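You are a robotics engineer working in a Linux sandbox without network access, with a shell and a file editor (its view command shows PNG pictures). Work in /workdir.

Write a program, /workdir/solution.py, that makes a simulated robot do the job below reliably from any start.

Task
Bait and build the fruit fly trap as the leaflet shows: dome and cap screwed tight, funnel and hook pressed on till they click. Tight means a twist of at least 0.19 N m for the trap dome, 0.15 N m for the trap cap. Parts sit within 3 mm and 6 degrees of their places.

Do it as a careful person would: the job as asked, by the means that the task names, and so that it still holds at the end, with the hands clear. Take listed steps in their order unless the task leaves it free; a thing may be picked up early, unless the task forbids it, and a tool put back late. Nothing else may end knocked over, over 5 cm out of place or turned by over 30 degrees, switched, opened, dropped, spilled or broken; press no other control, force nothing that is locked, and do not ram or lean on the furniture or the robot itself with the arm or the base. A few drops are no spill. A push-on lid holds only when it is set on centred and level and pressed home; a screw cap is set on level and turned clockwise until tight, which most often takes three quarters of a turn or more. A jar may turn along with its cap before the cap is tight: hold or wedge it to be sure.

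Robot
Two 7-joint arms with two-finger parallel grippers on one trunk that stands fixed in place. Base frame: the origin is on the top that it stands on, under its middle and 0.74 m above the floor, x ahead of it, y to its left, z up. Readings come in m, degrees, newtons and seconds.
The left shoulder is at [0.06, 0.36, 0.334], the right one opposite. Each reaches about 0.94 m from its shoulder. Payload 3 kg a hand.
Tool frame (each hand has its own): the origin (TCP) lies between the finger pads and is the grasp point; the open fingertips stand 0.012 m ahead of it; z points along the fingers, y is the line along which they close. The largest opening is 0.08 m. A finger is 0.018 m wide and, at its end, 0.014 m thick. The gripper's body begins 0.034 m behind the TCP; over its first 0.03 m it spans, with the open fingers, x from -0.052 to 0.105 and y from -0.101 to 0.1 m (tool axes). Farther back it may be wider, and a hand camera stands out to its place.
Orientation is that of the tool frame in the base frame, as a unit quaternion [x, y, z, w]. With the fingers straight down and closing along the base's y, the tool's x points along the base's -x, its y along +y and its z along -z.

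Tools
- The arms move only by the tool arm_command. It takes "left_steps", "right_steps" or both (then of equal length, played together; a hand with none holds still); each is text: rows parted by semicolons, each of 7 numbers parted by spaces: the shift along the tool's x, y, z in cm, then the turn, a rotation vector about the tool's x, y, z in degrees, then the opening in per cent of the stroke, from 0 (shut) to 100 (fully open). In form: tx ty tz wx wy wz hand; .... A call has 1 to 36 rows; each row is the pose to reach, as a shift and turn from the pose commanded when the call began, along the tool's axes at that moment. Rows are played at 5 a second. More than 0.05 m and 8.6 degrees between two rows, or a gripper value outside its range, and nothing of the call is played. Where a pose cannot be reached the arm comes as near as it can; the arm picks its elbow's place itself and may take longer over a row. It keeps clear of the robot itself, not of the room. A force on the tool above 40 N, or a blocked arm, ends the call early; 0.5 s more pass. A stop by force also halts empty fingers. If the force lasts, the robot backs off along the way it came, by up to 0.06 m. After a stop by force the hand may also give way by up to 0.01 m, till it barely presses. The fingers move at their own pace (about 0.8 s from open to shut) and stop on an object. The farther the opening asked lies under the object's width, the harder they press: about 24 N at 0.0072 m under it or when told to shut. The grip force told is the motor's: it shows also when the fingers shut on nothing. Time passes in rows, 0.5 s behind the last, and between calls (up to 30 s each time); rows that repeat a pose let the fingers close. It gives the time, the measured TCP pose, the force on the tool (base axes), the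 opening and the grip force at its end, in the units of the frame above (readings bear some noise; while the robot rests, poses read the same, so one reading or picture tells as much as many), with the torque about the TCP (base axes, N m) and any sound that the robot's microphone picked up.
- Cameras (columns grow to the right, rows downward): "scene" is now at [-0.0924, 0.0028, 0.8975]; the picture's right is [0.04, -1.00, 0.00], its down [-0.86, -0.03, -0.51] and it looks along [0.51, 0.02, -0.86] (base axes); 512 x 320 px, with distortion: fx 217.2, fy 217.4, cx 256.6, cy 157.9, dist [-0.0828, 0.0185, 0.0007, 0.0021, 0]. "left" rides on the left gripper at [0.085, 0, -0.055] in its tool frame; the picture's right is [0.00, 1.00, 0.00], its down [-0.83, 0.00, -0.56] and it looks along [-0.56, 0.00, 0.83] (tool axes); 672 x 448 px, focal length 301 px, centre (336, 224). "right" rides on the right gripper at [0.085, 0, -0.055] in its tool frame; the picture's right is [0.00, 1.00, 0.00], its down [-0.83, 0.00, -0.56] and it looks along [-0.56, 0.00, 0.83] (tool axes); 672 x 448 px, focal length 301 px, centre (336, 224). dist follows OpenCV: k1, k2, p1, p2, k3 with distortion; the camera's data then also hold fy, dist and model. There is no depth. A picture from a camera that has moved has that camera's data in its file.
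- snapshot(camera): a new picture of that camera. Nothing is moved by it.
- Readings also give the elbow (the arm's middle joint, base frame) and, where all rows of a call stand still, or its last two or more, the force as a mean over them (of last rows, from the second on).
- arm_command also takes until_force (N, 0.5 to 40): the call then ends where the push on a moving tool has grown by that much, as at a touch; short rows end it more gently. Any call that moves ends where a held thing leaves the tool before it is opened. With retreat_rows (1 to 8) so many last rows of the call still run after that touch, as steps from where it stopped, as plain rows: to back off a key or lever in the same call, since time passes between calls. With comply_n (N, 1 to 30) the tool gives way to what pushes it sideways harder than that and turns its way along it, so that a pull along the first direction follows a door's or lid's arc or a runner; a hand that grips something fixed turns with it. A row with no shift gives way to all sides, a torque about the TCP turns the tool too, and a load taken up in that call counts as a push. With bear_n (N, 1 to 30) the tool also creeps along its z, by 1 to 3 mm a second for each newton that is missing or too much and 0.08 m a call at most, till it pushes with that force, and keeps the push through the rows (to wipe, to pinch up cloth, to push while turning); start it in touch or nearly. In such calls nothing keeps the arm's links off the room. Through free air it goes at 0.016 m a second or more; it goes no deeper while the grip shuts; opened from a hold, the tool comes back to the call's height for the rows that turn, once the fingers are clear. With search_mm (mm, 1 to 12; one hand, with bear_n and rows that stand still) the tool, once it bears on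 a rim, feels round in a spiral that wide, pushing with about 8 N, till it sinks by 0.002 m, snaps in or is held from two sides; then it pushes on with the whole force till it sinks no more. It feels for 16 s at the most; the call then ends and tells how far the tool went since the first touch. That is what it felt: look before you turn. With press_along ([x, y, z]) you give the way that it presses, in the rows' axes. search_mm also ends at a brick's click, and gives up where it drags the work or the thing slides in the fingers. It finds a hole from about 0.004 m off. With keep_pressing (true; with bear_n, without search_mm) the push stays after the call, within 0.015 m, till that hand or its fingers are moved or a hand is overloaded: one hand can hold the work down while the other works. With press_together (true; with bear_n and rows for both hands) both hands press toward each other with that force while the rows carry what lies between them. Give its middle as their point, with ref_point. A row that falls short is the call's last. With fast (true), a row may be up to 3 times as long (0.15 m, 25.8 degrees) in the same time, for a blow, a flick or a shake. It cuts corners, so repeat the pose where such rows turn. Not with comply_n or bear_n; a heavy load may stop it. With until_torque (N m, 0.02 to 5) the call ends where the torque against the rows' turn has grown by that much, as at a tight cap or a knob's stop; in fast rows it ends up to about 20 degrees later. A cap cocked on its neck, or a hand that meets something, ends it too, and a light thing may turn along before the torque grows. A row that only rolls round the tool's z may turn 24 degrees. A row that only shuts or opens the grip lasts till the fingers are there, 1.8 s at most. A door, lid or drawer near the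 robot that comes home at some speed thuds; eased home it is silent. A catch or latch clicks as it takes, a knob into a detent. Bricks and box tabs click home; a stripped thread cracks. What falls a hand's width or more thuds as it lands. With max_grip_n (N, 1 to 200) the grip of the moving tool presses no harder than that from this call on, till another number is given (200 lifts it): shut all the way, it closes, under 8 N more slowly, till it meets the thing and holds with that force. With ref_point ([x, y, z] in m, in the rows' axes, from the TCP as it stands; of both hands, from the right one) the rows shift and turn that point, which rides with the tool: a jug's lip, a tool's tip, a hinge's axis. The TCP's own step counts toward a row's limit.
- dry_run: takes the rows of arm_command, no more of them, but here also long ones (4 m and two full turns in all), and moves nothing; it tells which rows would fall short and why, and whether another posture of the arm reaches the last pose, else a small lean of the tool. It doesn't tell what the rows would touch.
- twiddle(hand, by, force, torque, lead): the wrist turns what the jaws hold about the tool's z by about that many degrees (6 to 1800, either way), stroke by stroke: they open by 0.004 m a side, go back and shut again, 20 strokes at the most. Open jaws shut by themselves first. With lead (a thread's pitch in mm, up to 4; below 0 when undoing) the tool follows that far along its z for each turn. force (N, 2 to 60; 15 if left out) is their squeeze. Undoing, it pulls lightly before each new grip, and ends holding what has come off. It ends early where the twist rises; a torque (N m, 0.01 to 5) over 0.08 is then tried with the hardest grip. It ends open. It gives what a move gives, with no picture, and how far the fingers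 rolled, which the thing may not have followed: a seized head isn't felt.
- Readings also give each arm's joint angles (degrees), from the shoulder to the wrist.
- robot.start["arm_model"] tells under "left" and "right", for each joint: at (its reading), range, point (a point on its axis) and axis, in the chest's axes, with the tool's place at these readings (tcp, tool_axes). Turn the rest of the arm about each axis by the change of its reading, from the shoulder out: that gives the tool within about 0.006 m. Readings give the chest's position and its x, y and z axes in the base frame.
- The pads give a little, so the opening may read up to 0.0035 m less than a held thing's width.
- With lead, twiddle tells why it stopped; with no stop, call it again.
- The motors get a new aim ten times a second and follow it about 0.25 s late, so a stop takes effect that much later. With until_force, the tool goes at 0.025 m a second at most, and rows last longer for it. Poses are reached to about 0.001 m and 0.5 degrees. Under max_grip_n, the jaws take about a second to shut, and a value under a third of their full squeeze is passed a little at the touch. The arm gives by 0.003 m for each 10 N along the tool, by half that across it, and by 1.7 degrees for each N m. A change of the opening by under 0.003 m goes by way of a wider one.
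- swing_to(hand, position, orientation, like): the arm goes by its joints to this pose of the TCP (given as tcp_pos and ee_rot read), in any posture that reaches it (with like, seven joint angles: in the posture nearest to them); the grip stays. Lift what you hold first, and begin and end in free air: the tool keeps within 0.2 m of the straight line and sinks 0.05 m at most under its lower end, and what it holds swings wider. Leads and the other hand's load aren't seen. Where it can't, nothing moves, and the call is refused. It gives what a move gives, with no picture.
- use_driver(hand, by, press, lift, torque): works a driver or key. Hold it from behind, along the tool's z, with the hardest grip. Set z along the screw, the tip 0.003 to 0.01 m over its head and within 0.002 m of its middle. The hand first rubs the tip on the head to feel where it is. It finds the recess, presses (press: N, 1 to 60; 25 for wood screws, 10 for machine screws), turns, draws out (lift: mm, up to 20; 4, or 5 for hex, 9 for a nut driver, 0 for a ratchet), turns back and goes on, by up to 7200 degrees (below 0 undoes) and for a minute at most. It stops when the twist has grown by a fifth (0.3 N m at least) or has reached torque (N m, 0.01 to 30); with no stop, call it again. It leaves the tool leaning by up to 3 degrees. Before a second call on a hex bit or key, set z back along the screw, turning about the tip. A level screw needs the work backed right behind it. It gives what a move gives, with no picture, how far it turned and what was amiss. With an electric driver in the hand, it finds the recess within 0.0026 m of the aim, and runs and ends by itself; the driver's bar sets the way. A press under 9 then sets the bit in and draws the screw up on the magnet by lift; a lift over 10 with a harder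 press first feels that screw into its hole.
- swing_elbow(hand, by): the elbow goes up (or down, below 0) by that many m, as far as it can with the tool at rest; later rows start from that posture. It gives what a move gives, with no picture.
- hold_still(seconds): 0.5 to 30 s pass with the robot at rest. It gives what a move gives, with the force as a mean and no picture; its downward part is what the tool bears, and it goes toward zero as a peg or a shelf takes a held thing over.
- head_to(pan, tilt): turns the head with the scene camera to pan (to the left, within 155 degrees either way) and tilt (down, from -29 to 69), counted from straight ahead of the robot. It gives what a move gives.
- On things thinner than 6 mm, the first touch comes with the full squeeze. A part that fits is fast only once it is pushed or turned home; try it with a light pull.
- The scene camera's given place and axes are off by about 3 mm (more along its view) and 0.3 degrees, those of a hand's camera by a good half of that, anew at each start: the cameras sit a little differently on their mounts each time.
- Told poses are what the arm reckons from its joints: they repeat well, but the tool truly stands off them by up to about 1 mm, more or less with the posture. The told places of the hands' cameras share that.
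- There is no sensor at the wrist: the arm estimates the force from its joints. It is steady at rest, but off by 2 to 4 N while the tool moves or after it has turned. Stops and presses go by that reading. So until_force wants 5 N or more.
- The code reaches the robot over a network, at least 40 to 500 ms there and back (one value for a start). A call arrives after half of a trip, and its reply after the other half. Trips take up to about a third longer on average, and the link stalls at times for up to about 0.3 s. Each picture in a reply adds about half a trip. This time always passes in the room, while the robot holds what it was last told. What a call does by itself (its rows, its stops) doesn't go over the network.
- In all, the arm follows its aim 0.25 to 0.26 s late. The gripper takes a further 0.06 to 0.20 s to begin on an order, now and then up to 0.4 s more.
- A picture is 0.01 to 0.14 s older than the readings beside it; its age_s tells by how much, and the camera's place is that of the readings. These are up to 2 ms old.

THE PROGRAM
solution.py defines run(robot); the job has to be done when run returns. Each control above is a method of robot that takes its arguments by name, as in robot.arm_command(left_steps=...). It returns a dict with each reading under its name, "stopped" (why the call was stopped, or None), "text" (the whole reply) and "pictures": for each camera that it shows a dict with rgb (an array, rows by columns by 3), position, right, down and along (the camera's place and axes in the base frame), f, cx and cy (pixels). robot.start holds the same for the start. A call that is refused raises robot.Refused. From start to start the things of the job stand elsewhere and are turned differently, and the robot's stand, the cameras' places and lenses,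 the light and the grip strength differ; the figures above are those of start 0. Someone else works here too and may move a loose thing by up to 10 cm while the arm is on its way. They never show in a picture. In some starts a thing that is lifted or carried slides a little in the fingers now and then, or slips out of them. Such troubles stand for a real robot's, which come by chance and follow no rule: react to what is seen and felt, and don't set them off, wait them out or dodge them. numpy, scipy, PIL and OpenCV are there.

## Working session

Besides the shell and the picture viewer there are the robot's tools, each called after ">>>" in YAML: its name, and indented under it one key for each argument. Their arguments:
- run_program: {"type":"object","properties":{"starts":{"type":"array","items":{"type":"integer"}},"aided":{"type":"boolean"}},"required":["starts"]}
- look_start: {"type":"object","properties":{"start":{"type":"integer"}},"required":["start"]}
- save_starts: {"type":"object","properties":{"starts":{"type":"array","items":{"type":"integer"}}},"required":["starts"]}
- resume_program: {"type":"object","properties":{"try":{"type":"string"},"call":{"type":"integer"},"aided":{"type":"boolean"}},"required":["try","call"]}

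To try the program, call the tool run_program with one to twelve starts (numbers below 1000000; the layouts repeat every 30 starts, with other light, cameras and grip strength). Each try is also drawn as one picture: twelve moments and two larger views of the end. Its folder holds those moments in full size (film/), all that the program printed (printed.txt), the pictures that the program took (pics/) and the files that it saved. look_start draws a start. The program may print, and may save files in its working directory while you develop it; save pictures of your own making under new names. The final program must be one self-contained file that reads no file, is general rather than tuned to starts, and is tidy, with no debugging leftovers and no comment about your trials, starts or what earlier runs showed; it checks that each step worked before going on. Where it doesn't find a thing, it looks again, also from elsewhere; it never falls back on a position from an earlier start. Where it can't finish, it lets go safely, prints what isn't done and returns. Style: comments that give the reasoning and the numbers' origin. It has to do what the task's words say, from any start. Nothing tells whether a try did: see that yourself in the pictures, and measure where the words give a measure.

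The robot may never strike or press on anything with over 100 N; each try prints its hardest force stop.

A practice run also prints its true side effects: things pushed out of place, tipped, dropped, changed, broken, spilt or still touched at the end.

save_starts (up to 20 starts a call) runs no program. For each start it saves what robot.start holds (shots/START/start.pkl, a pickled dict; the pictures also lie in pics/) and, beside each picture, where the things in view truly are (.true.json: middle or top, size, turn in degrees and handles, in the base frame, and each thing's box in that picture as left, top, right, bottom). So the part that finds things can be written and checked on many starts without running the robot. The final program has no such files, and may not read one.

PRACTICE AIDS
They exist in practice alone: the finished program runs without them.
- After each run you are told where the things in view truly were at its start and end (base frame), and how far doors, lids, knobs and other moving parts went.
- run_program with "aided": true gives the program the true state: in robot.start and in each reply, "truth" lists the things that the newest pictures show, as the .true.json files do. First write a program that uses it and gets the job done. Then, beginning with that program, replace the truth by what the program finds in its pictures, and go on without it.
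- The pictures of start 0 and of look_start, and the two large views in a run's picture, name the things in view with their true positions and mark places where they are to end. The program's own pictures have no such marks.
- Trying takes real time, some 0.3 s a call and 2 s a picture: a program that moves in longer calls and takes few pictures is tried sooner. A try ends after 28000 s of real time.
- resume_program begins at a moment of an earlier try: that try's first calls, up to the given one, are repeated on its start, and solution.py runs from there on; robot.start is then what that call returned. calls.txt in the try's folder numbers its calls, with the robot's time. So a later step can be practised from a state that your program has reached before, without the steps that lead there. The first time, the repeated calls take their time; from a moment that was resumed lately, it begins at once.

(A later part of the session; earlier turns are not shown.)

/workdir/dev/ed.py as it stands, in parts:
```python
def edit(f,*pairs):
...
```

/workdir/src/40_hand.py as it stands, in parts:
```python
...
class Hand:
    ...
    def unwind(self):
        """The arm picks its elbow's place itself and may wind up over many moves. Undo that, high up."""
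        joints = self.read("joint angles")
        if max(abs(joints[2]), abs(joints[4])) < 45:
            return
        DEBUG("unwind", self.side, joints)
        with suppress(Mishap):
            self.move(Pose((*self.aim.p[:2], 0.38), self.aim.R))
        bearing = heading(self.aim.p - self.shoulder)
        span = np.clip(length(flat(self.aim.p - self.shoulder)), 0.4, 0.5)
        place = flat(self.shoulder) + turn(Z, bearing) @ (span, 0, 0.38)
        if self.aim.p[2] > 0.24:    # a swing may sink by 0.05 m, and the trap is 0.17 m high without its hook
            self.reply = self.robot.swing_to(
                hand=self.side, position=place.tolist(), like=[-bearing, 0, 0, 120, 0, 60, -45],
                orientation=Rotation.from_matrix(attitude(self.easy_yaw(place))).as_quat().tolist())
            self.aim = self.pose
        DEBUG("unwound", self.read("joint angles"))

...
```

```bash
cd /workdir && cat src/30_vision.py; cat dev/mk.sh dev/debug.py dev/drop.py dev/opt.py dev/rec.sh dev/dbg.sh dev/ed.py
```

```text
# ------------------------------------------------------------------ vision

# The hand camera's given place in the tool frame; its axes are right, down and along.
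MOUNT = Pose((0.085, 0, -0.0546), np.transpose([(0, 1, 0), (-0.8267, 0, -0.5627), (-0.5627, 0, 0.8267)]))

# A finger's cross sections, as its own camera shows them: (z, inner y, outer y) in mm, with y
# counted outward from the pad's face. It is 18 to 21 mm wide.
FINGER = np.array([(12, 0, 14), (-4, 0, 16), (-5, 7, 18), (-20, 13, 26), (-40, 13, 27)]) * MM
FINGER_HALF_WIDTH = 10 * MM


def ramp(values, low, high):
    return np.clip((values - low) / (high - low), 0, 1)


def blur(image, sigma):
    return cv2.GaussianBlur(image, (0, 0), sigma)


def shade(image):
    """How far each pixel lies under the median of the 300 pixels round it."""
    return cv2.resize(median_filter(image[8::16, 8::16], 19), image.shape[::-1]) - image


def sample(image, pixels):
    """Bilinear samples at pixel places (..., 2); a pixel's middle is at +0.5."""
    grid = (pixels - 0.5).astype(np.float32).reshape(-1, pixels.shape[-2], 2)
    values = np.concatenate([cv2.remap(image, grid[i:i + 30000], None, cv2.INTER_LINEAR,
                                       borderMode=cv2.BORDER_REPLICATE) for i in range(0, len(grid), 30000)])
    return values.reshape(pixels.shape[:-1] + image.shape[2:])


@dataclass
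class Drawing:
    """The edges that a part would show in one picture."""
    points: np.ndarray      # in the base frame
    normals: np.ndarray     # in the picture; outward on the outline
    outline: np.ndarray     # which points border on the background
    share: float            # how much of the part is in view


class View:
    """One picture of a hand camera, with the place it was taken from."""

    def __init__(self, picture, tool, mount, gap):
        self.tool, self.camera = tool, tool @ mount
        self.focal, self.centre = picture["f"], np.array([picture["cx"], picture["cy"]])
        self.rgb = np.asarray(picture["rgb"], np.float32)
        self.size = self.rgb.shape[:2]
        # In logarithms an edge is as strong in shade as in light; the offset calms the grain of black.
        self.log = np.log(self.rgb + 20)
        self.maps = {}
        mask = np.zeros(self.size, np.uint8)
        for side in (-1, 1):
            for pair in zip(FINGER, FINGER[1:]):
                corners = [(x, side * (gap / 2 + y), z) for z, *ys in pair for y in ys
                           for x in (-FINGER_HALF_WIDTH, FINGER_HALF_WIDTH)]
                self.fill(mask, tool(corners))
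        mask[[0, -1]] = mask[:, [0, -1]] = 1
        self.free = 1 - cv2.dilate(mask, np.ones((7, 7), np.uint8)).astype(np.float32)

    def project(self, points):
        local = self.camera.local(points)
        return self.centre + self.focal * local[..., :2] / np.maximum(local[..., 2:], 0.01)

    def pixel(self, point):
        """How much one pixel spans at that point."""
        return max(self.camera.local(point)[2], 0.03) / self.focal

    def sees(self, points):
        return sample(self.free, self.project(np.atleast_2d(points))) > 0.5

    def fill(self, mask, points):
        corners = np.round((self.project(points) - 0.5) * 8).astype(np.int32)
        cv2.fillConvexPoly(mask, cv2.convexHull(corners), 1, shift=3)

    def silhouette(self, shape, pose):
        mask = np.zeros(self.size, np.uint8)
        rings = pose(shape.corners[:24 * len(shape.section)]).reshape(-1, 24, 3)
        for pair in zip(rings, np.roll(rings, -1, 0)):
            self.fill(mask, np.vstack(pair))
        if len(shape.wire):
            line = np.round((self.project(pose(shape.wire)) - 0.5) * 8).astype(np.int32)
            width = max(1, int(2 * shape.WIRE / self.pixel(pose(shape.wire.mean(0)))))
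            cv2.polylines(mask, [line], False, 1, width, shift=3)
        return mask

    def draw(self, shape, pose, others=()):
        """The part's edges, without those behind the fingers or the others (shape, pose)."""
        eye = self.camera.p
        points, tangents = shape.edges(pose.local(eye), 3 * self.pixel(pose(shape.middle)))
        points, tangents = pose(points), tangents @ pose.R.T
        seen = self.sees(points)
        share = seen.mean()
        for other, place in others:
            seen &= ~other.hides(place.local(points), place.local(eye))
        pixels = self.project(points)
        normals = unit(self.project(points + 1e-4 * tangents) - pixels)[:, ::-1] * (1, -1)
        mask = self.silhouette(shape, pose) * 255
        lean = (sample(mask, pixels - 1.5 * normals).astype(int) - sample(mask, pixels + 1.5 * normals)) / 255
        normals[lean < 0] *= -1
        return Drawing(points[seen], normals[seen], np.abs(lean[seen]) > 0.6, share)

    def slopes(self, sigma):
        """Products of the colour slopes (xx, xy, yy), scaled so that a step reads as its height."""
        if sigma not in self.maps:
            smooth = blur(self.log, sigma) * 2.5 * np.hypot(sigma, 0.8)
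            dx, dy = (cv2.Scharr(smooth.astype(np.float32), -1, *d, scale=1 / 32) for d in ((1, 0), (0, 1)))
            self.maps[sigma] = np.dstack([(dx * dx).mean(2), (dx * dy).mean(2), (dy * dy).mean(2)])
        return self.maps[sigma]

    def contrast(self, pixels, normals, sigma):
        """The step across edges with these normals; edges that run another way count for nothing."""
        xx, xy, yy = np.moveaxis(sample(self.slopes(sigma), pixels), -1, 0)
        nx, ny = np.moveaxis(normals.astype(np.float32), -1, 0)
        across = nx * nx * xx + 2 * nx * ny * xy + ny * ny * yy
        return np.sqrt(np.maximum(across - 2 * (xx + yy - across), 0))

    def tint(self, colour):
        """Two maps: how well a pixel suits that colour, and a value that falls by 1 at such a part's outline."""
        if colour not in self.maps:
            r, g, b = np.moveaxis(np.log(blur(self.rgb, 0.8) + 8), -1, 0)
            light = np.max([r, g, b], 0)
            grey = ramp(np.abs(g - r), 0.35, 0.2) * ramp(g - b, 0.9, 0.6)
            if colour == "yellow":      # log(G/B): the bowl 0.9 and more, the board 0.1
                maps = ramp(g - b, 0.5, 0.9), (g - b) / 0.5
            elif colour == "red":       # log(R/G): the stick about 1, the board 0.1
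                maps = ramp(r - g, 0.3, 0.55) * ramp(g - b, 0.8, 0.5), (r - g) / 0.4
            elif colour == "green":     # log(G/R): 0.2 in glare up to 0.9, the board -0.1
                maps = ramp(g - r, 0.05, 0.15), (g - r) / 0.2
            elif colour == "black":     # darker or, where it shines, at least greyer than its surroundings
                vivid = light + 1.5 * blur(light - np.min([r, g, b], 0), 0.8)
                maps = ramp(shade(vivid), 0.1, 0.3) * grey, -vivid / 0.25
            elif colour == "clear":     # a milky haze over what lies behind
                maps = ramp(np.abs(g - r), 0.4, 0.2) * ramp(g - b, 1.2, 0.8), np.min([r, g, b], 0) / 0.15
            else:                       # speckled: tan, with slopes that run every way
                xx, xy, yy = np.moveaxis(blur(self.slopes(0.6), 1.5), -1, 0)
                grain = np.sqrt(np.maximum((xx + yy) / 2 - np.hypot((xx - yy) / 2, xy), 0))
                warm = blur(r - b, 1.5)
                tan = ramp(warm, 0.03, 0.12) * ramp(warm, 0.8, 0.6) * ramp(blur(g - r, 1.5), 0.08, 0)
                suits = ramp(grain, 0.03, 0.08) * tan * ramp(blur(shade(light), 2.5), 0.45, 0.2)
                maps = cv2.morphologyEx(suits, cv2.MORPH_CLOSE, np.ones((11, 11))), grain / 0.03
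            self.maps[colour] = np.dstack(maps).astype(np.float32)
        return self.maps[colour]

    def rate(self, shape, pose, shifts=np.zeros((1, 3)), step=0, others=()):
        """From 0 to 1, how well the picture shows the part at each shift (a step apart) of that pose."""
        drawing = self.draw(shape, pose, others)
        if drawing.outline.sum() < 6:
            return np.zeros(len(shifts))
        coarse = step / self.pixel(pose.p)
        sigma = 0.6 if coarse < 1.5 else 1.2 if coarse < 3 else 2.4 if coarse < 6 else 4.8
        some = slice(None, None, 1 + len(drawing.points) // 200)
        normals, outline = drawing.normals[some], drawing.outline[some]
        pixels = self.project(drawing.points[some] + shifts[:, None])
        edges = edginess(self.contrast(pixels, normals, sigma))
        across = (1.5 + sigma / 2) * normals * outline[:, None]
        inside, outside = (sample(self.tint(shape.colour), pixels + side * across) for side in (-1, 1))
        edges = np.where(outline, edges * ramp(inside[..., 1] - outside[..., 1], -0.7, 0.7).clip(0.4), edges)
        weights = np.where(outline, 2, 1) * sample(self.free, pixels) + 1e-6
        in_view = ramp(drawing.share * (weights > 0.5).mean(1), 0.15, 0.4)
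        # A third of a glossy part may mirror the window and lose its colour.
        return np.average(edges, 1, weights) * ramp(np.average(inside[..., 0], 1, weights), 0.1, 0.65) * in_view

    def pull(self, drawing, reach):
        """For each drawn point: how far along its normal the nearest real edge is, and how sure."""
        offsets = np.arange(-2.5 * reach - 1, 2.5 * reach + 1.01, 0.25)
        normals = drawing.normals[:, None]
        steps = self.contrast(self.project(drawing.points)[:, None] + offsets[:, None] * normals, normals, 0.6)
        steps = cv2.GaussianBlur(steps, (9, 1), 1.5)
        crest = (steps >= np.roll(steps, 1, 1)) & (steps > np.roll(steps, -1, 1))
        crest[:, [0, -1]] = False
        votes = crest * edginess(steps) * np.exp(-0.5 * (offsets / reach) ** 2)
        return offsets[votes.argmax(1)], votes.max(1)

    def leverage(self, drawing, motions):
        """Pixels by which each drawn point moves along its normal for one unit of each motion."""
        pixels = self.project(drawing.points)
        return np.stack([((self.project(m(0.1)(drawing.points)) - pixels) * drawing.normals).sum(1) / 0.1
                         for m in motions], 1)


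def edginess(contrast):
    """0 to 1; the board's own mottle makes steps of up to about 0.05, a part's edge 0.15 and more."""
    return contrast ** 2 / (contrast ** 2 + 0.1 ** 2)


def slide(direction):
    """A way that a pose may change, counted in mm."""
    return lambda amount: Pose(direction * amount * MM)


def swivel(axis, pivot):
    """A way that a pose may change, counted in degrees."""
    return lambda amount: Pose().turned(turn(axis, amount), pivot)


def moved(pose, motions, amounts):
    for motion, amount in zip(motions, amounts):
        pose = motion(amount) @ pose
    return pose


def solve(leverage, offsets, weights, damping=0.3):
    weighted = leverage.T * weights
    return np.linalg.solve(weighted @ leverage + damping * np.eye(len(weighted)), weighted @ offsets)


LEVEL = (slide(X), slide(Y))


def refine(views, shape, pose, motions=LEVEL, others=()):
    """Draw the part's edges onto the pictures' own, by the motions allowed."""
    for reach in (1.5, 1.5, 1, 1, 0.8, 0.8):
        drawn = [(view, view.draw(shape, pose, others)) for view in views]
        rows = [(view.leverage(d, motions), *view.pull(d, reach)) for view, d in drawn if len(d.points)]
        if not rows:
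            break
        pose = moved(pose, motions, solve(*map(np.concatenate, zip(*rows))))
    return pose


def rating_of(match):
    return match[0]


def rate(views, shape, pose, shifts=np.zeros((1, 3)), step=0, others=()):
    return np.mean([view.rate(shape, pose, shifts, step, others) for view in views], 0)


def ranked(views, shape, poses, directions, reach, step, others=()):
    """Each pose at its best shift on a grid along the directions: (rating, pose), the best first."""
    shifts, matches = lattice(step, *((d, reach) for d in directions)), []
    for pose in poses:
        ratings = rate(views, shape, pose, shifts, step, others)
        matches.append((ratings.max(), pose + shifts[ratings.argmax()] * (ratings.max() > 0)))
    return sorted(matches, key=rating_of, reverse=True)


def nudge(views, shape, pose, directions, axes, others=()):
    """Turn a roughly placed part about the axes, by ever smaller angles, while that suits the pictures."""
    for degrees in (10, 7, 4, 2):
        step = max(0.3 * degrees * MM, views[0].pixel(pose.p))
        poses = [pose.turned(turn(vector, 1), pose(shape.middle))
                 for vector in lattice(degrees, *((axis, degrees) for axis in axes))]
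        pose = ranked(views, shape, poses, directions, 2 * step, step, others)[0][1]
    return pose


def home_in(views, shape, pose, directions, reach, motions, others=()):
    """Ever finer grids along the directions, down to under a pixel, and then the fit of the edges."""
    pixel = views[0].pixel(pose(shape.middle))
    while True:
        step = max(reach / 4, 0.8 * pixel)
        pose = ranked(views, shape, [pose], directions, reach, step, others)[0][1]
        reach = 1.2 * step
        if step < pixel:
            break
    pose = refine(views, shape, pose, motions, others)
    return rate(views, shape, pose, others=others)[0], pose


def fit_resting(views, shape, pose, others=()):
    """The fine fit of a part that rests on a level surface: (rating, pose)."""
    if pose.tilt > 1 or len(shape.wire):
        pose = nudge(views, shape, pose, (X, Y), (Z,), others)
    return home_in(views, shape, pose, (X, Y), 3 * MM, (*LEVEL, swivel(Z, pose(shape.middle))), others)


def fit_free(views, shape, pose, reach, others=()):
    """The fine fit of a part that may lean any way; it takes pictures from two sides: (rating, pose)."""
    motions = [slide(d) for d in (X, Y, Z)] + [swivel(d, pose(shape.middle)) for d in (X, Y, Z)]
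    return home_in(views, shape, pose, (X, Y, Z), reach, motions, others)


def scan(view, shape, spots, standing=True, others=()):
    """Look for the part on the board, within 20 mm of any of the spots: (rating, pose)."""
    sharp = view.slopes(1.2)[..., ::2].sum(2) > 0.1 ** 2
    suits = cv2.dilate(view.tint(shape.colour)[..., 0] * sharp * view.free, np.ones((5, 5)))
    rests, found = shape.rests(standing), []
    for spot in spots:
        middle = shape.resting(rests[0], spot)(shape.middle)
        near = view.project(middle + lattice(4 * MM, (X, 20 * MM), (Y, 20 * MM)))
        if (sample(suits, near) > 0.6).sum() < 4:
            continue
        poses = [shape.resting(R, spot) for R in rests]
        rating, pose = ranked([view], shape, poses, (X, Y), 20 * MM, max(2 * MM, 2.2 * view.pixel(middle)))[0]
        # Two things cannot be in one place: such a match is a look-alike.
        if all(length(pose(shape.middle) - place(other.middle)) > other.radius
               for other, place in others if other.colour == shape.colour):
            found.append((rating, pose))
    found = [fit_resting([view], shape, pose, others) for _, pose in sorted(found, key=rating_of)[-4:]]
    return max(found, key=rating_of, default=(0, None))


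def locate(views, shape, middle, level, others):
    """The pose of a part whose middle is known to about 12 mm, however it is turned: (rating, pose)."""
    rests = [shape.resting(R, middle, level) for standing in (True, False) for R in shape.rests(standing)]
    rough = ranked(views, shape, rests, (X, Y), 15 * MM, 2.5 * MM, others)
    rating, pose = max((fit_resting(views, shape, pose, others) for _, pose in rough[:4]), key=rating_of)
    leaning = [Pose(middle - R @ shape.middle, R) for R in shape.leans()]
    leaning = [pose] + [pose for _, pose in ranked(views, shape, leaning, (X, Y, Z), 12 * MM, 4 * MM, others)[:4]]
    leaning = [nudge(views, shape, pose, (X, Y, Z), pose.R.T[:3 if len(shape.wire) else 2], others)
               for pose in leaning]
    best = max((fit_free(views, shape, pose, MM, others) for pose in leaning), key=rating_of)
    # More freedom always fits a little better, and a good deal better on the tablet's speckles.
    return best if best[0] > rating + (0.25 if shape is TABLET else 0.08) else (rating, pose)


def colour_spot(views, shape, places):
    """The place that has most of the part's colour round it in all the views."""
    ball = lattice(shape.radius / 2, *((d, shape.radius / 2) for d in (X, Y, Z)))
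    votes = [sample(view.tint(shape.colour), view.project(places[:, None] + ball))[..., 0] for view in views]
    votes = (np.mean(votes, 0) ** 2).mean(1)
    return np.median(places[votes >= 0.95 * votes.max()], 0)


def calibrate(views, shape, poses, others=()):
    """Where the camera truly sits on its hand, and where the part stands.

    The views go round the part, so an error of the mount turns with the hand and the part's place
    does not. Each view keeps the edges of its own fit; the mount is then moved till all agree.
    """
    seen = []
    for view, pose in zip(views, poses):
        drawing = view.draw(shape, pose, others)
        offsets, weights = view.pull(drawing, 1)
        edge = view.project(drawing.points) + offsets[:, None] * drawing.normals
        seen.append((view, pose.local(drawing.points), drawing.normals, edge, np.sqrt(weights)))
    start = np.mean([pose.p for pose in poses], 0) * (1, 1, 0) + BOARD * Z

    def settle(v):
        return MOUNT @ Pose(v[:3] * MM, turn(v[3:6], 1)), Pose(start + (v[6] * X + v[7] * Y) * MM)

    def misfit(v):
        mount, place = settle(v)
        parts = [v[:3] / 1.5, v[3:6] / 0.1]     # the mount is known to about 2 mm and 0.2 degrees
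        for view, points, normals, edge, weights in seen:
            view.camera = view.tool @ mount
            parts.append(weights * ((view.project(place(points)) - edge) * normals).sum(1) / 3)
        return np.concatenate(parts)

    best = least_squares(misfit, np.zeros(8)).x
    misfit(best)
    return settle(best)
cd /workdir; cat src/*.py "$@" dev/debug.py > solution.py; python -m py_compile solution.py


# ---- development only
import sys as _sys, traceback as _tb
np.set_printoptions(precision=1, suppress=True, linewidth=200)
_NAMES = dict(bowl='trap bowl', funnel='entry funnel', tablet='yeast tablet', dome='trap dome', basket='lure basket', stick='lure stick', cap='trap cap', hook='hanging hook')
_S = dict(t=0, truth={}, n=0, views=[], log=None)
class _Spy:
    def __init__(s, r): s._r = r; s.start = r.start; s.Refused = r.Refused
    def __getattr__(s, k):
        def call(**kw):
            r = getattr(s._r, k)(**kw); _S['n'] += 1; _S['t'] = r.get('t', _S['t'])
            for t in r.get('truth', []): _S['truth'][t['name']] = dict(t, n=_S['n'])
            ex = [l[:160] for l in r['text'].split('head pan')[-1].split('\n')[1:] if 'as was asked' not in l and 'stops so far' not in l and l != 'heard: snap']
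            if ex and k != 'snapshot': DEBUG('  !', ex)
            return r
        return call
def DEBUG(*a):
    out = []; sh = None
    for v in a:
        if isinstance(v, Shape): sh = v; out.append(v.name)
        elif isinstance(v, Pose):
            out.append(str(v.p / MM) + ('' if v.tilt < 1 else ' tilt %.0f' % v.tilt)); t = sh and _S['truth'].get(_NAMES.get(sh.name))
            if t: out.append('ERR' + str((v(sh.middle) - t['centre']) / MM) + (' ttilt %s' % t['tilt'] if t['tilt'] else ''))
        elif isinstance(v, (float, np.floating)): out.append('%.2f' % v)
        else: out.append(str(v))
    print(_S['n'], 'v%d' % (len(_S['views']) - 1), '%.0fs' % _S['t'], *out, file=_S['log'], flush=True)
_look = Hand.look
def _logged_look(self):
    v = _look(self)
    _S['views'].append(dict(hand=self.side, png=cv2.imencode('.png', v.rgb.astype(np.uint8))[1], tool=(v.tool.p, v.tool.R), mount=(self.mount.p, self.mount.R), gap=self.gap, truth=dict(_S['truth']), n=_S['n']))
    return v
Hand.look = _logged_look
_run = run
def run(robot):
    import pickle, builtins
    _S['log'] = open('debug.txt', 'w')
    def both(*a, **k):
        if 'file' in k: builtins.print(*a, **k)
        else: DEBUG('PRINT', *a)
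    globals()['print'] = both
    try: _run(_Spy(robot))
    except Exception: _tb.print_exc(file=_S['log']); builtins.print('CRASH', _tb.format_exc()[-200:])
    finally: pickle.dump(_S['views'], open('views.pkl', 'wb')); _S['log'].close()


# ---- development only: let each part fall once on its way
_DROP = dict(done=set(), rng=None, near=False, only=None)
_insert = Handler.insert
def _dropping_insert(self, step, tool_for):
    hand = self.hand
    if _DROP['rng'] is None:
        _DROP['rng'] = np.random.default_rng(int(np.asarray(hand.robot.start['pictures']['left']['rgb']).sum()))
    rng = _DROP['rng']
    if step.shape in _DROP['done'] or (_DROP['only'] and step.shape.name not in _DROP['only']):
        return _insert(self, step, tool_for)
    _DROP['done'].add(step.shape)
    if _DROP.get('topple'):
        for _ in range(500):
            spot = flat(hand.aim.p) + flat(rng.uniform(-.07, .07, 3)); yaw = rng.uniform(-180, 180)
            pitch = rng.choice([-1, 1]) * rng.uniform(*((25, 45) if step.shape in (HOOK,) else (40, 60) if step.shape in (STICK, BASKET) else (65, 85))) + step.pitch
            tool = Pose(spot + Z * 0.14, attitude(yaw, pitch))
            if self.fits(tool, .06) > .015 and self.bench.room(spot + ring(.02, .015, 8)) > .01 and hand.strain(tool(-.2*Z))<.05 and abs(hand.twist(tool))<110 and hand.reaches(tool): break
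        self.bench.travel(hand, tool); load = hand.load; hand.open(STROKE); hand.move(hand.aim + unit(Z-hand.aim.axis) * .05); hand.close(22); hand.load = load
        DEBUG('DROP', step.shape, tool @ hand.hold)
        raise Mishap('dropped for the test')
    play = hand.play
    def cut(poses, **o):
        del hand.play
        d = np.array([length(flat(p.p - self.bench.frame.p)) for p in poses])
        ok = np.nonzero(d < 0.08 if _DROP['near'] else d > 0.085 + step.shape.radius)[0]
        k = rng.choice(ok[:-3] if _DROP['near'] else ok)
        rows = hand.rows(poses[:k + 1] + [poses[k]] * 2); key = list(rows)[0]; r = rows[key].split('; ')[-36:]
        r[-3:] = [' '.join(x.split()[:6] + ['%.1f' % (100 * (hand.gap + 0.012) / STROKE)]) for x in r[-3:]]
        hand.reply = hand.robot.arm_command(**{key: '; '.join(r)}); hand.aim = poses[k]
        play([poses[k] + Z * 0.03]); hand.close(22)
        DEBUG('DROP', step.shape, poses[k] @ hand.hold)
        raise Mishap('dropped for the test')
    hand.play = cut
    return _insert(self, step, tool_for)
Handler.insert = _dropping_insert
_DROP.update(topple=True, only=('funnel','tablet','basket','stick','cap','hook'))
sh /workdir/dev/dbg.sh "${1:-PRINT|!|measure|follow|DROP|put|Error|dry}" 400 | grep -vE "is in place|dropped for the test|thud" | sed -E 's/  +/ /g; s/\[ /[/g; s/ [0-9]+s / /; s/([0-9]{2,})\.[0-9]*/\1/g' | cut -c1-${2:-130}
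for d in $(ls -d /workdir/runs/$(ls /workdir/runs | tail -1 | cut -c1-3)_*); do echo == $(basename $d); grep -E "${1:-.}" $d/debug.txt | grep -vE "^ +(File|~|\^)" | cut -c1-${2:-190}; done
def edit(f,*pairs):
    f='/workdir/src/'+f; s=open(f).read()
    for a,b in pairs:
        if isinstance(a,tuple):
            i=s.index(a[0]); j=s.index(a[1],i) if a[1] else len(s); s=s[:i]+b+s[j:]
        else:
            assert s.count(a)==1,(f,a,s.count(a)); s=s.replace(a,b)
    open(f,'w').write(s)
```

```bash
cd /workdir/dev && python - <<'E'
from ed import edit
edit('40_hand.py',("like=[-bearing, 0, 0, 120, 0, 60, -45]","like=[-bearing * self.sign, 0, 0, 120, 0, 60, -45]"))
E
cd .. && sh dev/mk.sh dev/drop.py dev/opt.py && cat dev/lib.py dev/see.py; ls runs | tail -5; df -h /workdir | tail -1
```

```text
import sys,glob,time,os; sys.path.insert(0,'/workdir/dev')
from ds import *
for f in sorted(glob.glob('/workdir/src/[1-8]*.py')): exec(compile(open(f).read(),f,'exec'))
np.set_printoptions(precision=2,suppress=True,linewidth=170)
def tool_of(e): 
    h=e['hand']; rd=e['read']; return Pose(rd[h+'_tcp_pos'],Rotation.from_quat(rd[h+'_ee_rot']).as_matrix())
def cam_of(p):
    return Pose(p['position'],Rotation.from_matrix(np.array([p['right'],p['down'],p['along']]).T).as_matrix())
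def view_of(e,mount=MOUNT,src='tcp'):
    T=tool_of(e) if src=='tcp' else cam_of(e['pic'])@MOUNT.inverse()
    return View(e['pic'],T,mount,e['read'][e['hand']+'_finger_gap'])
def overlay(v,items,sc=3,pad=12,gam=0.65,size=None,others=()):
    ds=[v.draw(s,p,others) for s,p in items]; px=np.vstack([v.project(p(s.corners)) for s,p in items])
    c=(px.min(0)+px.max(0))/2; r=(px.max(0)-px.min(0)).max()/2+pad
    if size: sc=size/(2*r)
    n=size or int(2*r*sc)
    A=np.array([[sc,0,n/2-sc*c[0]+(sc-1)/2],[0,sc,n/2-sc*c[1]+(sc-1)/2]])
    im=cv2.warpAffine((255*(v.rgb/255.)**gam).astype(np.uint8),A,(n,n),flags=cv2.INTER_CUBIC)
    for d in ds:
        for q,o in zip(v.project(d.points),d.outline):
            q=(q-c)*sc+n/2; cv2.circle(im,(int(q[0]),int(q[1])),1,(255,0,255) if o else (0,255,255),-1)
    return im[::-1,::-1].copy()
SH=dict(bowl=BOWL,funnel=FUNNEL,tablet=TABLET,dome=DOME,basket=BASKET,stick=STICK,cap=CAP,hook=HOOK)
def mounts(r,L):
    f=r+'/mounts.pkl'
    if not os.path.exists(f):
        M={}
        for h in('left','right'):
            E=[e for e in L if e['tag']=='calib' and e['hand']==h]; V=[view_of(e) for e in E]; P=[]
            for v in V:
                p=Pose((.345,.04,.008))
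                p=home_in([v],BOWL,p,(X,Y,Z),.006,(*LEVEL,slide(Z)))[1]
                P.append(p)
            m,b=calibrate(V,BOWL,P); m,b=calibrate(V,BOWL,[refine([v],BOWL,b) for v in V]); M[h]=(m.p,m.R)
        pickle.dump(M,open(f,'wb'))
    return {h:Pose(*m) for h,m in pickle.load(open(f,'rb')).items()}
def true_pose(e,n):
    t=e['truth'][n]; return Pose((*t['centre'][:2],t['foot_top_z'][0]),turn(Z,t['yaw']+180))
def DEBUG(*a): pass
_V={}
def rundir(r): return sorted(glob.glob('/workdir/runs/*'+r))[-1]
def vload(r,i):
    d=rundir(r)
    if d not in _V: _V[d]=pickle.load(open(d+'/views.pkl','rb'))
    e=_V[d][i]; v=View(dict(rgb=cv2.imdecode(e['png'],1),f=301.2,cx=336,cy=224),Pose(*e['tool']),Pose(*e['mount']),e['gap']); v.truth=e['truth']; v.hand=e['hand']; return v
NAMES = dict(bowl='trap bowl', funnel='entry funnel', tablet='yeast tablet', dome='trap dome', basket='lure basket', stick='lure stick', cap='trap cap', hook='hanging hook')
def tp(v,n):
    t=v.truth[NAMES[n]]; return Pose(np.array(t['centre'])-SH[n].middle,turn(Z,t['yaw']+180))
def vidx(r,pat):
    import re
    return [int(l.split()[1][1:]) for l in open(rundir(r)+'/debug.txt') if re.search(pat,l)]
def crop(v,p,im,r,n=220):
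    c=v.project(p); A=np.array([[n/2/r,0,n/2-n/2/r*c[0]],[0,n/2/r,n/2-n/2/r*c[1]]]); im=cv2.warpAffine(np.ascontiguousarray(im),A,(n,n))
    if im.ndim==2: im=np.dstack([(im.clip(0,1)*255).astype(np.uint8)]*3)
    return im[::-1,::-1].copy()
class FakeRobot:
    Refused=RuntimeError
    start={f'{s}_{k}':v for s in('left','right') for k,v in (('tcp_pos',[.4,.2*(1 if s=='left' else -1),.25]),('ee_rot',[0,1,0,0]),('finger_gap',.08))}
    def dry_run(s,**k): return dict(text='every row is in reach')
def fake(n,side='right'):
    b=Builder(FakeRobot()); b.bench=Bench(Pose((.345,.04,BOARD))); b.hand=b.hands[side=='right']
    home=dict(funnel=(.305,.2),tablet=(.405,.2),dome=(.385,.33),cap=(.325,-.21),basket=(.305,-.11),stick=(.405,-.11),hook=(.425,-.23))
    for i,s in enumerate(STEPS):
        h=Pose((*home[s.shape.name],BOARD),turn(Z,90))
        b.bench.things[s.shape]=b.seat(s,b.bench.frame.p) if i<n else h
        if i<n: b.built.append(s.shape)
        if s.shape in HOLDERS: b.bench.things[HOLDERS[s.shape]]=h
    return b
from lib import *
ims=[]
for a in sys.argv[2:]:
    v=vload(sys.argv[1],int(a)); im=(255*(v.rgb[::-1,::-1]/255)**.8).astype(np.uint8).copy(); cv2.putText(im,a,(5,25),0,.8,(255,255,0),2); ims.append(im)
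n=len(ims); grid(ims,min(n,3 if n!=4 else 2),'/tmp/a.png',1 if n<3 else .75)
020_start11
020_start12
021_start13
021_start14
021_start15
/dev/vda        252G  3.0G   79G   4% /
```

>>> run_program:
  starts: [13,14,15]
  aided: true

```text
start 13: the program ran to its end; ended at 319 s after 800 calls; force stops 0; side effects: none; picture: runs/022_start13/film.png
truly, at the start (base frame, m): lure basket middle [0.305, -0.11, 0.033], turned -90.0 degrees; lure stick middle [0.405, -0.11, 0.031], turned -90.0 degrees; entry funnel middle [0.305, 0.2, 0.026], turned -90.0 degrees; trap dome middle [0.385, 0.33, 0.052], turned -90.0 degrees; trap cap middle [0.325, -0.21, 0.027], turned -90.0 degrees; hanging hook middle [0.425, -0.23, 0.051], turned -90.0 degrees; fly trap leaflet middle [0.639, 0.038, 0.133], turned -90.0 degrees; trap bowl middle [0.345, 0.04, 0.033], turned -90.0 degrees; fly trap board middle [0.345, 0.04, 0.01], turned -90.0 degrees
truly, at the end (base frame, m): yeast tablet middle [0.405, 0.2, 0.017], turned -90.0 degrees; lure basket middle [0.305, -0.11, 0.033], turned -90.0 degrees; lure stick middle [0.405, -0.11, 0.031], turned -90.0 degrees; entry funnel middle [0.216, 0.186, 0.026], turned 95.0 degrees; trap dome middle [0.385, 0.33, 0.052], turned -90.0 degrees; trap bowl middle [0.345, 0.04, 0.033], turned -90.0 degrees; fly trap board middle [0.345, 0.04, 0.01], turned -90.0 degrees; folded orange t-shirt middle [0.344, 0.658, 0.029], turned -89.0 degrees; folded orange t-shirt middle [0.338, 0.663, 0.01], turned -91.0 degrees; orange t-shirt middle [0.644, 0.674, 0.05], its own corners (two of the hem, then the upper outer ends) [[0.741, 0.631, 0.006], [0.709, 0.649, 0.005], [0.74, 0.714, 0.034], [0.739, 0.7, 0.008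]], the middle of its top edge [0.587, 0.694, 0.085], 12% lying open; laundry tub middle [0.639, 0.68, 0.04], turned -90.0 degrees

start 14: the program ran to its end; ended at 1267 s after 1401 calls; force stops 0; side effects: none; picture: runs/022_start14/film.png
truly, at the start (base frame, m): lure basket middle [0.305, -0.11, 0.033], turned -90.0 degrees; lure stick middle [0.405, -0.11, 0.031], turned -90.0 degrees; entry funnel middle [0.305, 0.2, 0.026], turned -90.0 degrees; trap dome middle [0.385, 0.33, 0.052], turned -90.0 degrees; trap cap middle [0.325, -0.21, 0.027], turned -90.0 degrees; hanging hook middle [0.425, -0.23, 0.051], turned -90.0 degrees; fly trap leaflet middle [0.642, -0.051, 0.133], turned -90.0 degrees
truly, at the end (base frame, m): trap dome middle [0.345, 0.041, 0.094], turned -1.0 degrees; trap cap middle [0.232, -0.171, 0.027], turned -83.0 degrees; hanging hook middle [0.425, -0.23, 0.051], turned -90.0 degrees; trap bowl middle [0.345, 0.041, 0.033], turned -91.0 degrees; fly trap board middle [0.345, 0.04, 0.01], turned -90.0 degrees

start 15: the program ran to its end; ended at 1566 s after 826 calls; force stops 0; side effects: none; picture: runs/022_start15/film.png
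truly, at the start (base frame, m): yeast tablet middle [0.405, 0.2, 0.017], turned -90.0 degrees; lure basket middle [0.305, -0.11, 0.033], turned -90.0 degrees; lure stick middle [0.405, -0.11, 0.031], turned -90.0 degrees; entry funnel middle [0.305, 0.2, 0.026], turned -90.0 degrees; trap dome middle [0.385, 0.33, 0.052], turned -90.0 degrees; trap cap middle [0.325, -0.21, 0.027], turned -90.0 degrees; hanging hook middle [0.425, -0.23, 0.051], turned -90.0 degrees; fly trap leaflet middle [0.645, 0.044, 0.133], turned -90.0 degrees; trap bowl middle [0.345, 0.04, 0.033], turned -90.0 degrees; fly trap board middle [0.345, 0.04, 0.01], turned -90.0 degrees; orange t-shirt middle [0.643, 0.674, 0.05], its own corners (two of the hem, then the upper outer ends) [[0.74, 0.632, 0.006], [0.709, 0.65, 0.005], [0.74, 0.714, 0.034], [0.739, 0.7, 0.008]], the middle of its top edge [0.587, 0.695, 0.085], 12% lying open; laundry tub middle [0.639, 0.68, 0.04], turned -90.0 degrees
truly, at the end (base frame, m): yeast tablet middle [0.309, 0.041, 0.021], turned -131.0 degrees; entry funnel middle [0.345, 0.04, 0.044], turned -108.0 degrees; trap dome middle [0.345, 0.04, 0.094], turned 0.0 degrees; trap cap middle [0.345, 0.04, 0.147], turned -10.0 degrees; hanging hook middle [0.345, 0.04, 0.197], turned -77.0 degrees; folded orange t-shirt middle [0.343, 0.658, 0.029], turned -89.0 degrees; folded orange t-shirt middle [0.337, 0.663, 0.01], turned -91.0 degrees; orange t-shirt middle [0.643, 0.674, 0.05], its own corners (two of the hem, then the upper outer ends) [[0.74, 0.632, 0.006], [0.709, 0.65, 0.005], [0.74, 0.714, 0.034], [0.739, 0.7, 0.008]], the middle of its top edge [0.587, 0.695, 0.085], 12% lying open; laundry tub middle [0.639, 0.68, 0.04], turned -90.0 degrees
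```

```bash
cd /workdir && sh dev/rec.sh 'PRINT|!|measure|follow|DROP|put|Error|unw' 150; for s in 13 14 15; do grep -c dry runs/022_start$s/debug.txt; done
```

```text
== 022_start13
39 v6 DROP funnel [283 200 134] tilt 68 ERR[-15 9.3 115] ttilt 111
42 v6 unwind right [-17, 78, 82, 112, -11, 55, -87]
44 v6 unwound [63, -10, 1.0, 122, 0.0, 67, -45]
56 v10 measure funnel 0.60 [298 192 31] tilt 113 ERR[0.1 1. -0.1] ttilt 111 149
82 v15 put [215 186 27] tilt 128 -160 26
88 v15 unwind right [71, 25, 14, 128, -95, 50, -35]
89 v15 unwound [68, 10, 16, 132, -83, 48, -49]
157 v15 PRINT The funnel: there is no room to look from.
159 v15 unwind right [68, 10, 16, 132, -83, 48, -49]
160 v15 unwound [68, 10, 16, 132, -83, 48, -49]
228 v15 PRINT The funnel: there is no room to look from.
230 v15 unwind right [68, 10, 16, 132, -83, 48, -49]
231 v15 unwound [68, 10, 16, 132, -83, 48, -49]
299 v15 PRINT The funnel: there is no room to look from.
301 v15 unwind right [68, 10, 16, 132, -83, 48, -49]
302 v15 unwound [68, 10, 16, 132, -83, 48, -49]
370 v15 PRINT The funnel: there is no room to look from.
372 v15 unwind right [68, 10, 16, 132, -83, 48, -49]
373 v15 unwound [68, 10, 16, 132, -83, 48, -49]
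441 v15 PRINT The funnel: there is no room to look from.
443 v15 unwind right [68, 10, 16, 132, -83, 48, -49]
444 v15 unwound [68, 10, 16, 132, -83, 48, -49]
512 v15 PRINT The funnel: there is no room to look from.
514 v15 unwind right [68, 10, 16, 132, -83, 48, -49]
515 v15 unwound [68, 10, 16, 132, -83, 48, -49]
583 v15 PRINT The funnel: there is no room to look from.
585 v15 unwind right [68, 10, 16, 132, -83, 48, -49]
586 v15 unwound [68, 10, 16, 132, -83, 48, -49]
654 v15 PRINT The funnel: there is no room to look from.
656 v15 unwind right [68, 10, 16, 132, -83, 48, -49]
657 v15 unwound [68, 10, 16, 132, -83, 48, -49]
725 v15 PRINT The funnel: there is no room to look from.
727 v15 unwind right [68, 10, 16, 132, -83, 48, -49]
728 v15 unwound [68, 10, 16, 132, -83, 48, -49]
796 v15 PRINT The funnel: there is no room to look from.
796 v15 PRINT Stopping, as the funnel did not get into its place. Not done: funnel, tablet, dome, basket, stick, cap, hook.
798 v15 unwind right [68, 10, 16, 132, -83, 48, -49]
799 v15 unwound [68, 10, 16, 132, -83, 48, -49]
== 022_start14
37 v6 DROP funnel [263 233 134 ] tilt 67 ERR[-19 36 114] ttilt 180
40 v6 unwind right [-20, 81, 76, 131, -69, 7.3, -23]
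42 v6 unwound [65, -10, 3.2, 122, 0.6, 67, -45]
54 v10 measure funnel 0.63 [289 182 44 ] tilt 180 ERR[0. 0.6 0. ] ttilt 180 -177
98 v15 put [240 215 35] tilt 117 -20 85
104 v15 unwind right [32, 45, 25, 102, 46, 66, 43]
106 v15 unwound [64, -10, 5.9, 123, 1.1, 67, -46]
116 v18 measure funnel 0.61 [233 217 31] tilt 113 ERR[0.3 -0. -1.1] ttilt 111 -21
180 v21 put [228 144 31] tilt 121 80 37
196 v24 measure funnel 0.71 [228 147 8.] ERR[-0. 0. 0.] 0.31
244 v31 DROP tablet [419 232 126] tilt 70 ERR[89 32 112] ttilt 180
247 v31 unwind right [114, 26, -54, 118, -55, 18, 100]
249 v31 unwound [60, -10, 0.4, 123, -0.1, 67, -45]
272 v38 measure tablet 0.06 [309 46 8. ] ERR[-12 -151 0. ] ttilt 180 -0.08
282 v41 measure tablet 0.14 [353 89 17 ] tilt 90 ERR[25 -102 0. ] ttilt 180 135
296 v45 measure tablet 0.67 [321 198 8. ] ERR[-0.3 0.1 0. ] ttilt 180 -0.07
421 v61 DROP basket [369 -132 100] tilt 41 ERR[15 9.8 93] ttilt 84
424 v61 unwind left [44, 20, 33, 108, -50, 78, -49]
426 v61 unwound [64, -9.9, -1.1, 122, -0.3, 67, -44]
438 v65 measure basket 0.72 [361 -138 22] tilt 84 ERR[-0.4 -0.2 -0.2] ttilt 84 -150
459 v70 put [377 228 36] tilt 119 80 7.13
466 v70 unwind left [7.9, 12, -13, 152, 68, 68, 14]
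468 v70 unwound [18, -27, -0.2, 139, -0.3, 68, -44]
477 v73 measure basket 0.76 [377 222 8. ] ERR[-0.3 -0.3 0. ] -1.36
530 v80 DROP stick [468 -67 109] tilt 47 ERR[9. 16 106] ttilt 90
533 v80 unwind left [34, 34, 36, 90, -53, 98, -38]
535 v80 unwound [49, -10, 1.3, 123, 0.3, 67, -45]
547 v84 measure stick 0.81 [439 -116 18] tilt 90 ERR[-0.2 0.7 -0.5] ttilt 90 59
569 v89 put [376 195 45] tilt 110 80 19
577 v89 unwind left [-1.5, 16, -3.5, 151, 71, 74, 12]
579 v89 unwound [22, -28, 0.7, 139, 0.3, 68, -45]
589 v92 measure stick 0.86 [377 199 8. ] ERR[-0.4 0.4 -0.5] ttilt 180 0.26
641 v99 DROP cap [346 -244 132 ] tilt 69 ERR[50 -28 111] ttilt 139
644 v99 unwind left [-3.6, 57, 83, 133, -140, 79, 113]
646 v99 unwound [65, -10, 1.2, 123, 0.2, 67, -45]
658 v103 measure cap 0.74 [268 -203 41] tilt 137 ERR[0.3 -0.5 0.2] ttilt 139 165
683 v108 put [242 -169 39 ] tilt 117 -180 46
689 v108 unwind left [101, 31, -12, 122, -73, 60, -31]
690 v108 unwound [102, 13, -13, 126, -69, 67, -45]
758 v108 PRINT The cap: there is no room to look from.
760 v108 unwind left [102, 13, -13, 126, -69, 67, -45]
761 v108 unwound [102, 13, -13, 126, -69, 67, -45]
829 v108 PRINT The cap: there is no room to look from.
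831 v108 unwind left [102, 13, -13, 126, -69, 67, -45]
832 v108 unwound [102, 13, -13, 126, -69, 67, -45]
900 v108 PRINT The cap: there is no room to look from.
902 v108 unwind left [102, 13, -13, 126, -69, 67, -45]
903 v108 unwound [102, 13, -13, 126, -69, 67, -45]
971 v108 PRINT The cap: there is no room to look from.
973 v108 unwind left [102, 13, -13, 126, -69, 67, -45]
974 v108 unwound [102, 13, -13, 126, -69, 67, -45]
1042 v108 PRINT The cap: there is no room to look from.
1044 v108 unwind left [102, 13, -13, 126, -69, 67, -45]
1045 v108 unwound [102, 13, -13, 126, -69, 67, -45]
1113 v108 PRINT The cap: there is no room to look from.
1115 v108 unwind left [102, 13, -13, 126, -69, 67, -45]
1116 v108 unwound [102, 13, -13, 126, -69, 67, -45]
1184 v108 PRINT The cap: there is no room to look from.
1186 v108 unwind left [102, 13, -13, 126, -69, 67, -45]
1187 v108 unwound [102, 13, -13, 126, -69, 67, -45]
1255 v108 PRINT The cap: there is no room to look from.
1257 v108 unwind left [102, 13, -13, 126, -69, 67, -45]
1258 v108 unwound [102, 13, -13, 126, -69, 67, -45]
1326 v108 PRINT The cap: there is no room to look from.
1328 v108 unwind left [102, 13, -13, 126, -69, 67, -45]
1329 v108 unwound [102, 13, -13, 126, -69, 67, -45]
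1397 v108 PRINT The cap: there is no room to look from.
1397 v108 PRINT Stopping, as the cap did not get into its place. Not done: cap, hook.
1399 v108 unwind left [102, 13, -13, 126, -69, 67, -45]
1400 v108 unwound [102, 13, -13, 126, -69, 67, -45]
== 022_start15
35 v6 DROP funnel [269 224 134] tilt 68 ERR[-40 69 115] ttilt 111
38 v6 unwind right [-21, 76, 79, 127, -146, 11, 65]
40 v6 unwound [65, -10, 2.8, 122, 0.3, 67, -45]
52 v10 measure funnel 0.64 [328 136 31] tilt 113 ERR[0.8 0.5 -0.1] ttilt 111 -6.71
79 v15 put [224 210 28] tilt 128 -100 26
87 v15 unwind right [0.0, 59, 63, 129, -157, 29, -77]
89 v15 unwound [71, -10, 1.9, 122, 0.5, 67, -45]
99 v18 measure funnel 0.02 [258 185 28] tilt 90 ERR[-33 39 2.2] 89
152 v18 PRINT The funnel: there is no room to look from.
164 v21 measure funnel 0.26 [296 150 20] tilt 105 ERR[-1.6 2.3 -10] -74
177 v25 measure funnel 0.73 [291 164 8. ] ERR[-0.2 0.1 0. ] -0.05
232 v34 DROP tablet [416 231 126] tilt 71 ERR[92 96 112]
235 v34 unwind right [-15, 57, 83, 123, -122, 49, 87]
237 v34 unwound [57, -10, 1.7, 122, 0.6, 67, -45]
249 v38 measure tablet 0.64 [318 128 8. ] ERR[0.2 -0.1 0. ] 0.04
387 v55 DROP basket [236 -81 101 ] tilt 42 ERR[-7.3 17 94] ttilt 84
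402 v59 measure basket 0.73 [240 -90 22] tilt 84 ERR[-0.1 0.1 -0.2] ttilt 84 -70
424 v64 put [407 226 35] tilt 144 -100 0.02
431 v64 unwind left [23, 4.2, -14, 154, 63, 42, -147]
433 v64 unwound [18, -28, 0.5, 139, 0.4, 68, -45]
443 v67 measure basket 0.74 [406 220 8. ] ERR[-0.2 -0.3 0. ] -0.90
492 v74 DROP stick [397 -195 113 ] tilt 54 ERR[4.8 -42 95] ttilt 180
495 v74 unwind left [-16, 40, 63, 117, -131, -9.3, 77]
497 v74 unwound [52, -10, 3.7, 122, 0.5, 67, -45]
509 v78 measure stick 0.83 [391 -134 8. ] ERR[0.1 0.1 -0.5] ttilt 180 0.39
562 v87 DROP cap [308 -283 133] tilt 72 ERR[-15 -25 112 ] ttilt 139
565 v87 unwind left [4.6, 65, 58, 91, -138, -30, 64]
567 v87 unwound [61, -10, 4.0, 122, 0.6, 67, -45]
579 v91 measure cap 0.74 [331 -253 41] tilt 137 ERR[0.7 0.7 0.2] ttilt 139 -92
603 v96 put [239 -169 40] tilt 117 -180 48
610 v96 unwind left [66, 33, 24, 121, -84, 76, -29]
612 v96 unwound [68, -10, 4.7, 122, 0.7, 67, -45]
622 v99 measure cap 0.47 [226 -164 35] tilt 157 ERR[3.7 0.5 -9.3] -179
626 v100 PRINT The cap: it is not where it was.
638 v103 measure cap 0.76 [229 -165 8. ] ERR[-0.3 0.3 0. ] -1.00
725 v114 measure hook 0.76 [425 -229 10 ] ERR[0.1 0.3 -0.3] 88
756 v118 DROP hook [362 -198 70] tilt 30 ERR[-26 12 89] ttilt 87
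771 v122 measure hook 0.32 [388 -205 -8.7] tilt 23 ERR[-11 5.8 11] ttilt 87 -19
781 v125 measure hook 0.63 [370 -198 15] tilt 90 ERR[0.4 0.3 -1.4] ttilt 87 -133
825 v132 PRINT The trap is baited and built.
686
757
63
```

```bash
cd /workdir && sed -n '/^82 /,/^95 /p' runs/022_start13/debug.txt | cut -c1-420; grep -E "^(8[2-9]|9[0-1])\b" runs/022_start13/calls.txt | cut -c1-300; sed -n '/^683 /,/^693 /p' runs/022_start14/debug.txt | cut -c1-420;
```

```text
82 v15 168s put [215.  186.8  27.9] tilt 128 -160.00 26.89
88 v15 187s unwind right [71.3, 25.8, 14.1, 128.5, -95.0, 50.1, -35.2]
89 v15 188s unwound [68.7, 10.8, 16.6, 132.6, -83.2, 48.3, -49.4]
90 v15 188s dry [233.3 195.2 111. ] tilt 170 right hand would fall short: row 2, 3, 4, 5, 6, 7, 8, 9, 10, 11, 12, 13, 14, 15, 16, 17 (row 2: the arm would meet the other arm; short by 0.003 m and 12.0 degrees; another posture of the arm reaches the last pose)
91 v15 188s dry [230.9 197.9 111. ] tilt 170 right hand would fall short: row 2, 3, 4, 5, 6, 7, 8, 9, 10, 11, 12, 13, 14, 15 (row 2: the arm would meet the other arm; short by 0.003 m and 12.0 degrees; another posture of the arm reaches the last pose)
92 v15 188s dry [234.3 191.7 111. ] tilt 170 right hand would fall short: row 2, 3, 4, 5, 6, 7, 8, 9, 10, 11, 12, 13, 14, 15, 16, 17, 18 (row 2: the arm would meet the other arm; short by 0.003 m and 13.0 degrees; another posture of the arm reaches the last pose)
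93 v15 188s dry [227.6 199.4 111. ] tilt 170 right hand would fall short: row 2, 3, 4, 5, 6, 7, 8, 9, 10, 11, 12, 13, 14 (row 2: the arm would meet the other arm; short by 0.003 m and 11.0 degrees; another posture of the arm reaches the last pose)
94 v15 188s dry [233.7 188.1 111. ] tilt 170 right hand would fall short: row 2, 3, 4, 5, 6, 7, 8, 9, 10, 11, 12, 13, 14, 15, 16, 17, 18, 19, 20 (row 2: the arm would meet the other arm; short by 0.002 m and 13.0 degrees; another posture of the arm reaches the last pose)
95 v15 188s dry [223.3 199.2 111. ] tilt 170 right hand would fall short: row 2, 3, 4, 5, 6, 7, 8, 9, 10, 11, 12 (row 2: the arm would meet the other arm; short by 0.004 m and 11.0 degrees; another posture of the arm reaches the last pose)
82 173.0 s dry_run
83 177.7 s arm_command
84 181.2 s arm_command
85 182.7 s arm_command
86 184.9 s arm_command
87 185.9 s arm_command
88 187.0 s arm_command
89 188.4 s arm_command
90 188.6 s dry_run
91 188.7 s dry_run
683 v108 1144s put [ 242.9 -169.2   39. ] tilt 117 -180.00 46.19
689 v108 1160s unwind left [101.1, 31.1, -12.6, 122.1, -73.1, 60.4, -31.6]
690 v108 1162s unwound [102.6, 13.1, -13.4, 126.1, -69.5, 67.2, -45.2]
691 v108 1162s dry [ 259.4 -172.3  117.6] tilt 170 left hand would fall short: row 2, 3, 4, 5, 6, 7, 8, 9, 10, 11, 12, 13, 14, 15, 16 (row 2: the arm would meet the other arm; short by 0.003 m and 12.0 degrees; another posture of the arm reaches the last pose)
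692 v108 1162s dry [ 260.1 -169.3  117.6] tilt 170 left hand would fall short: row 2, 3, 4, 5, 6, 7, 8, 9, 10, 11, 12, 13, 14, 15, 16, 17, 18 (row 2: the arm would meet the other arm; short by 0.003 m and 12.0 degrees; another posture of the arm reaches the last pose)
693 v108 1162s dry [ 257.6 -174.7  117.6] tilt 170 left hand would fall short: row 2, 3, 4, 5, 6, 7, 8, 9, 10, 11, 12, 13, 14, 15 (row 2: the arm would meet the other arm; short by 0.003 m and 12.0 degrees; another posture of the arm reaches the last pose)
```

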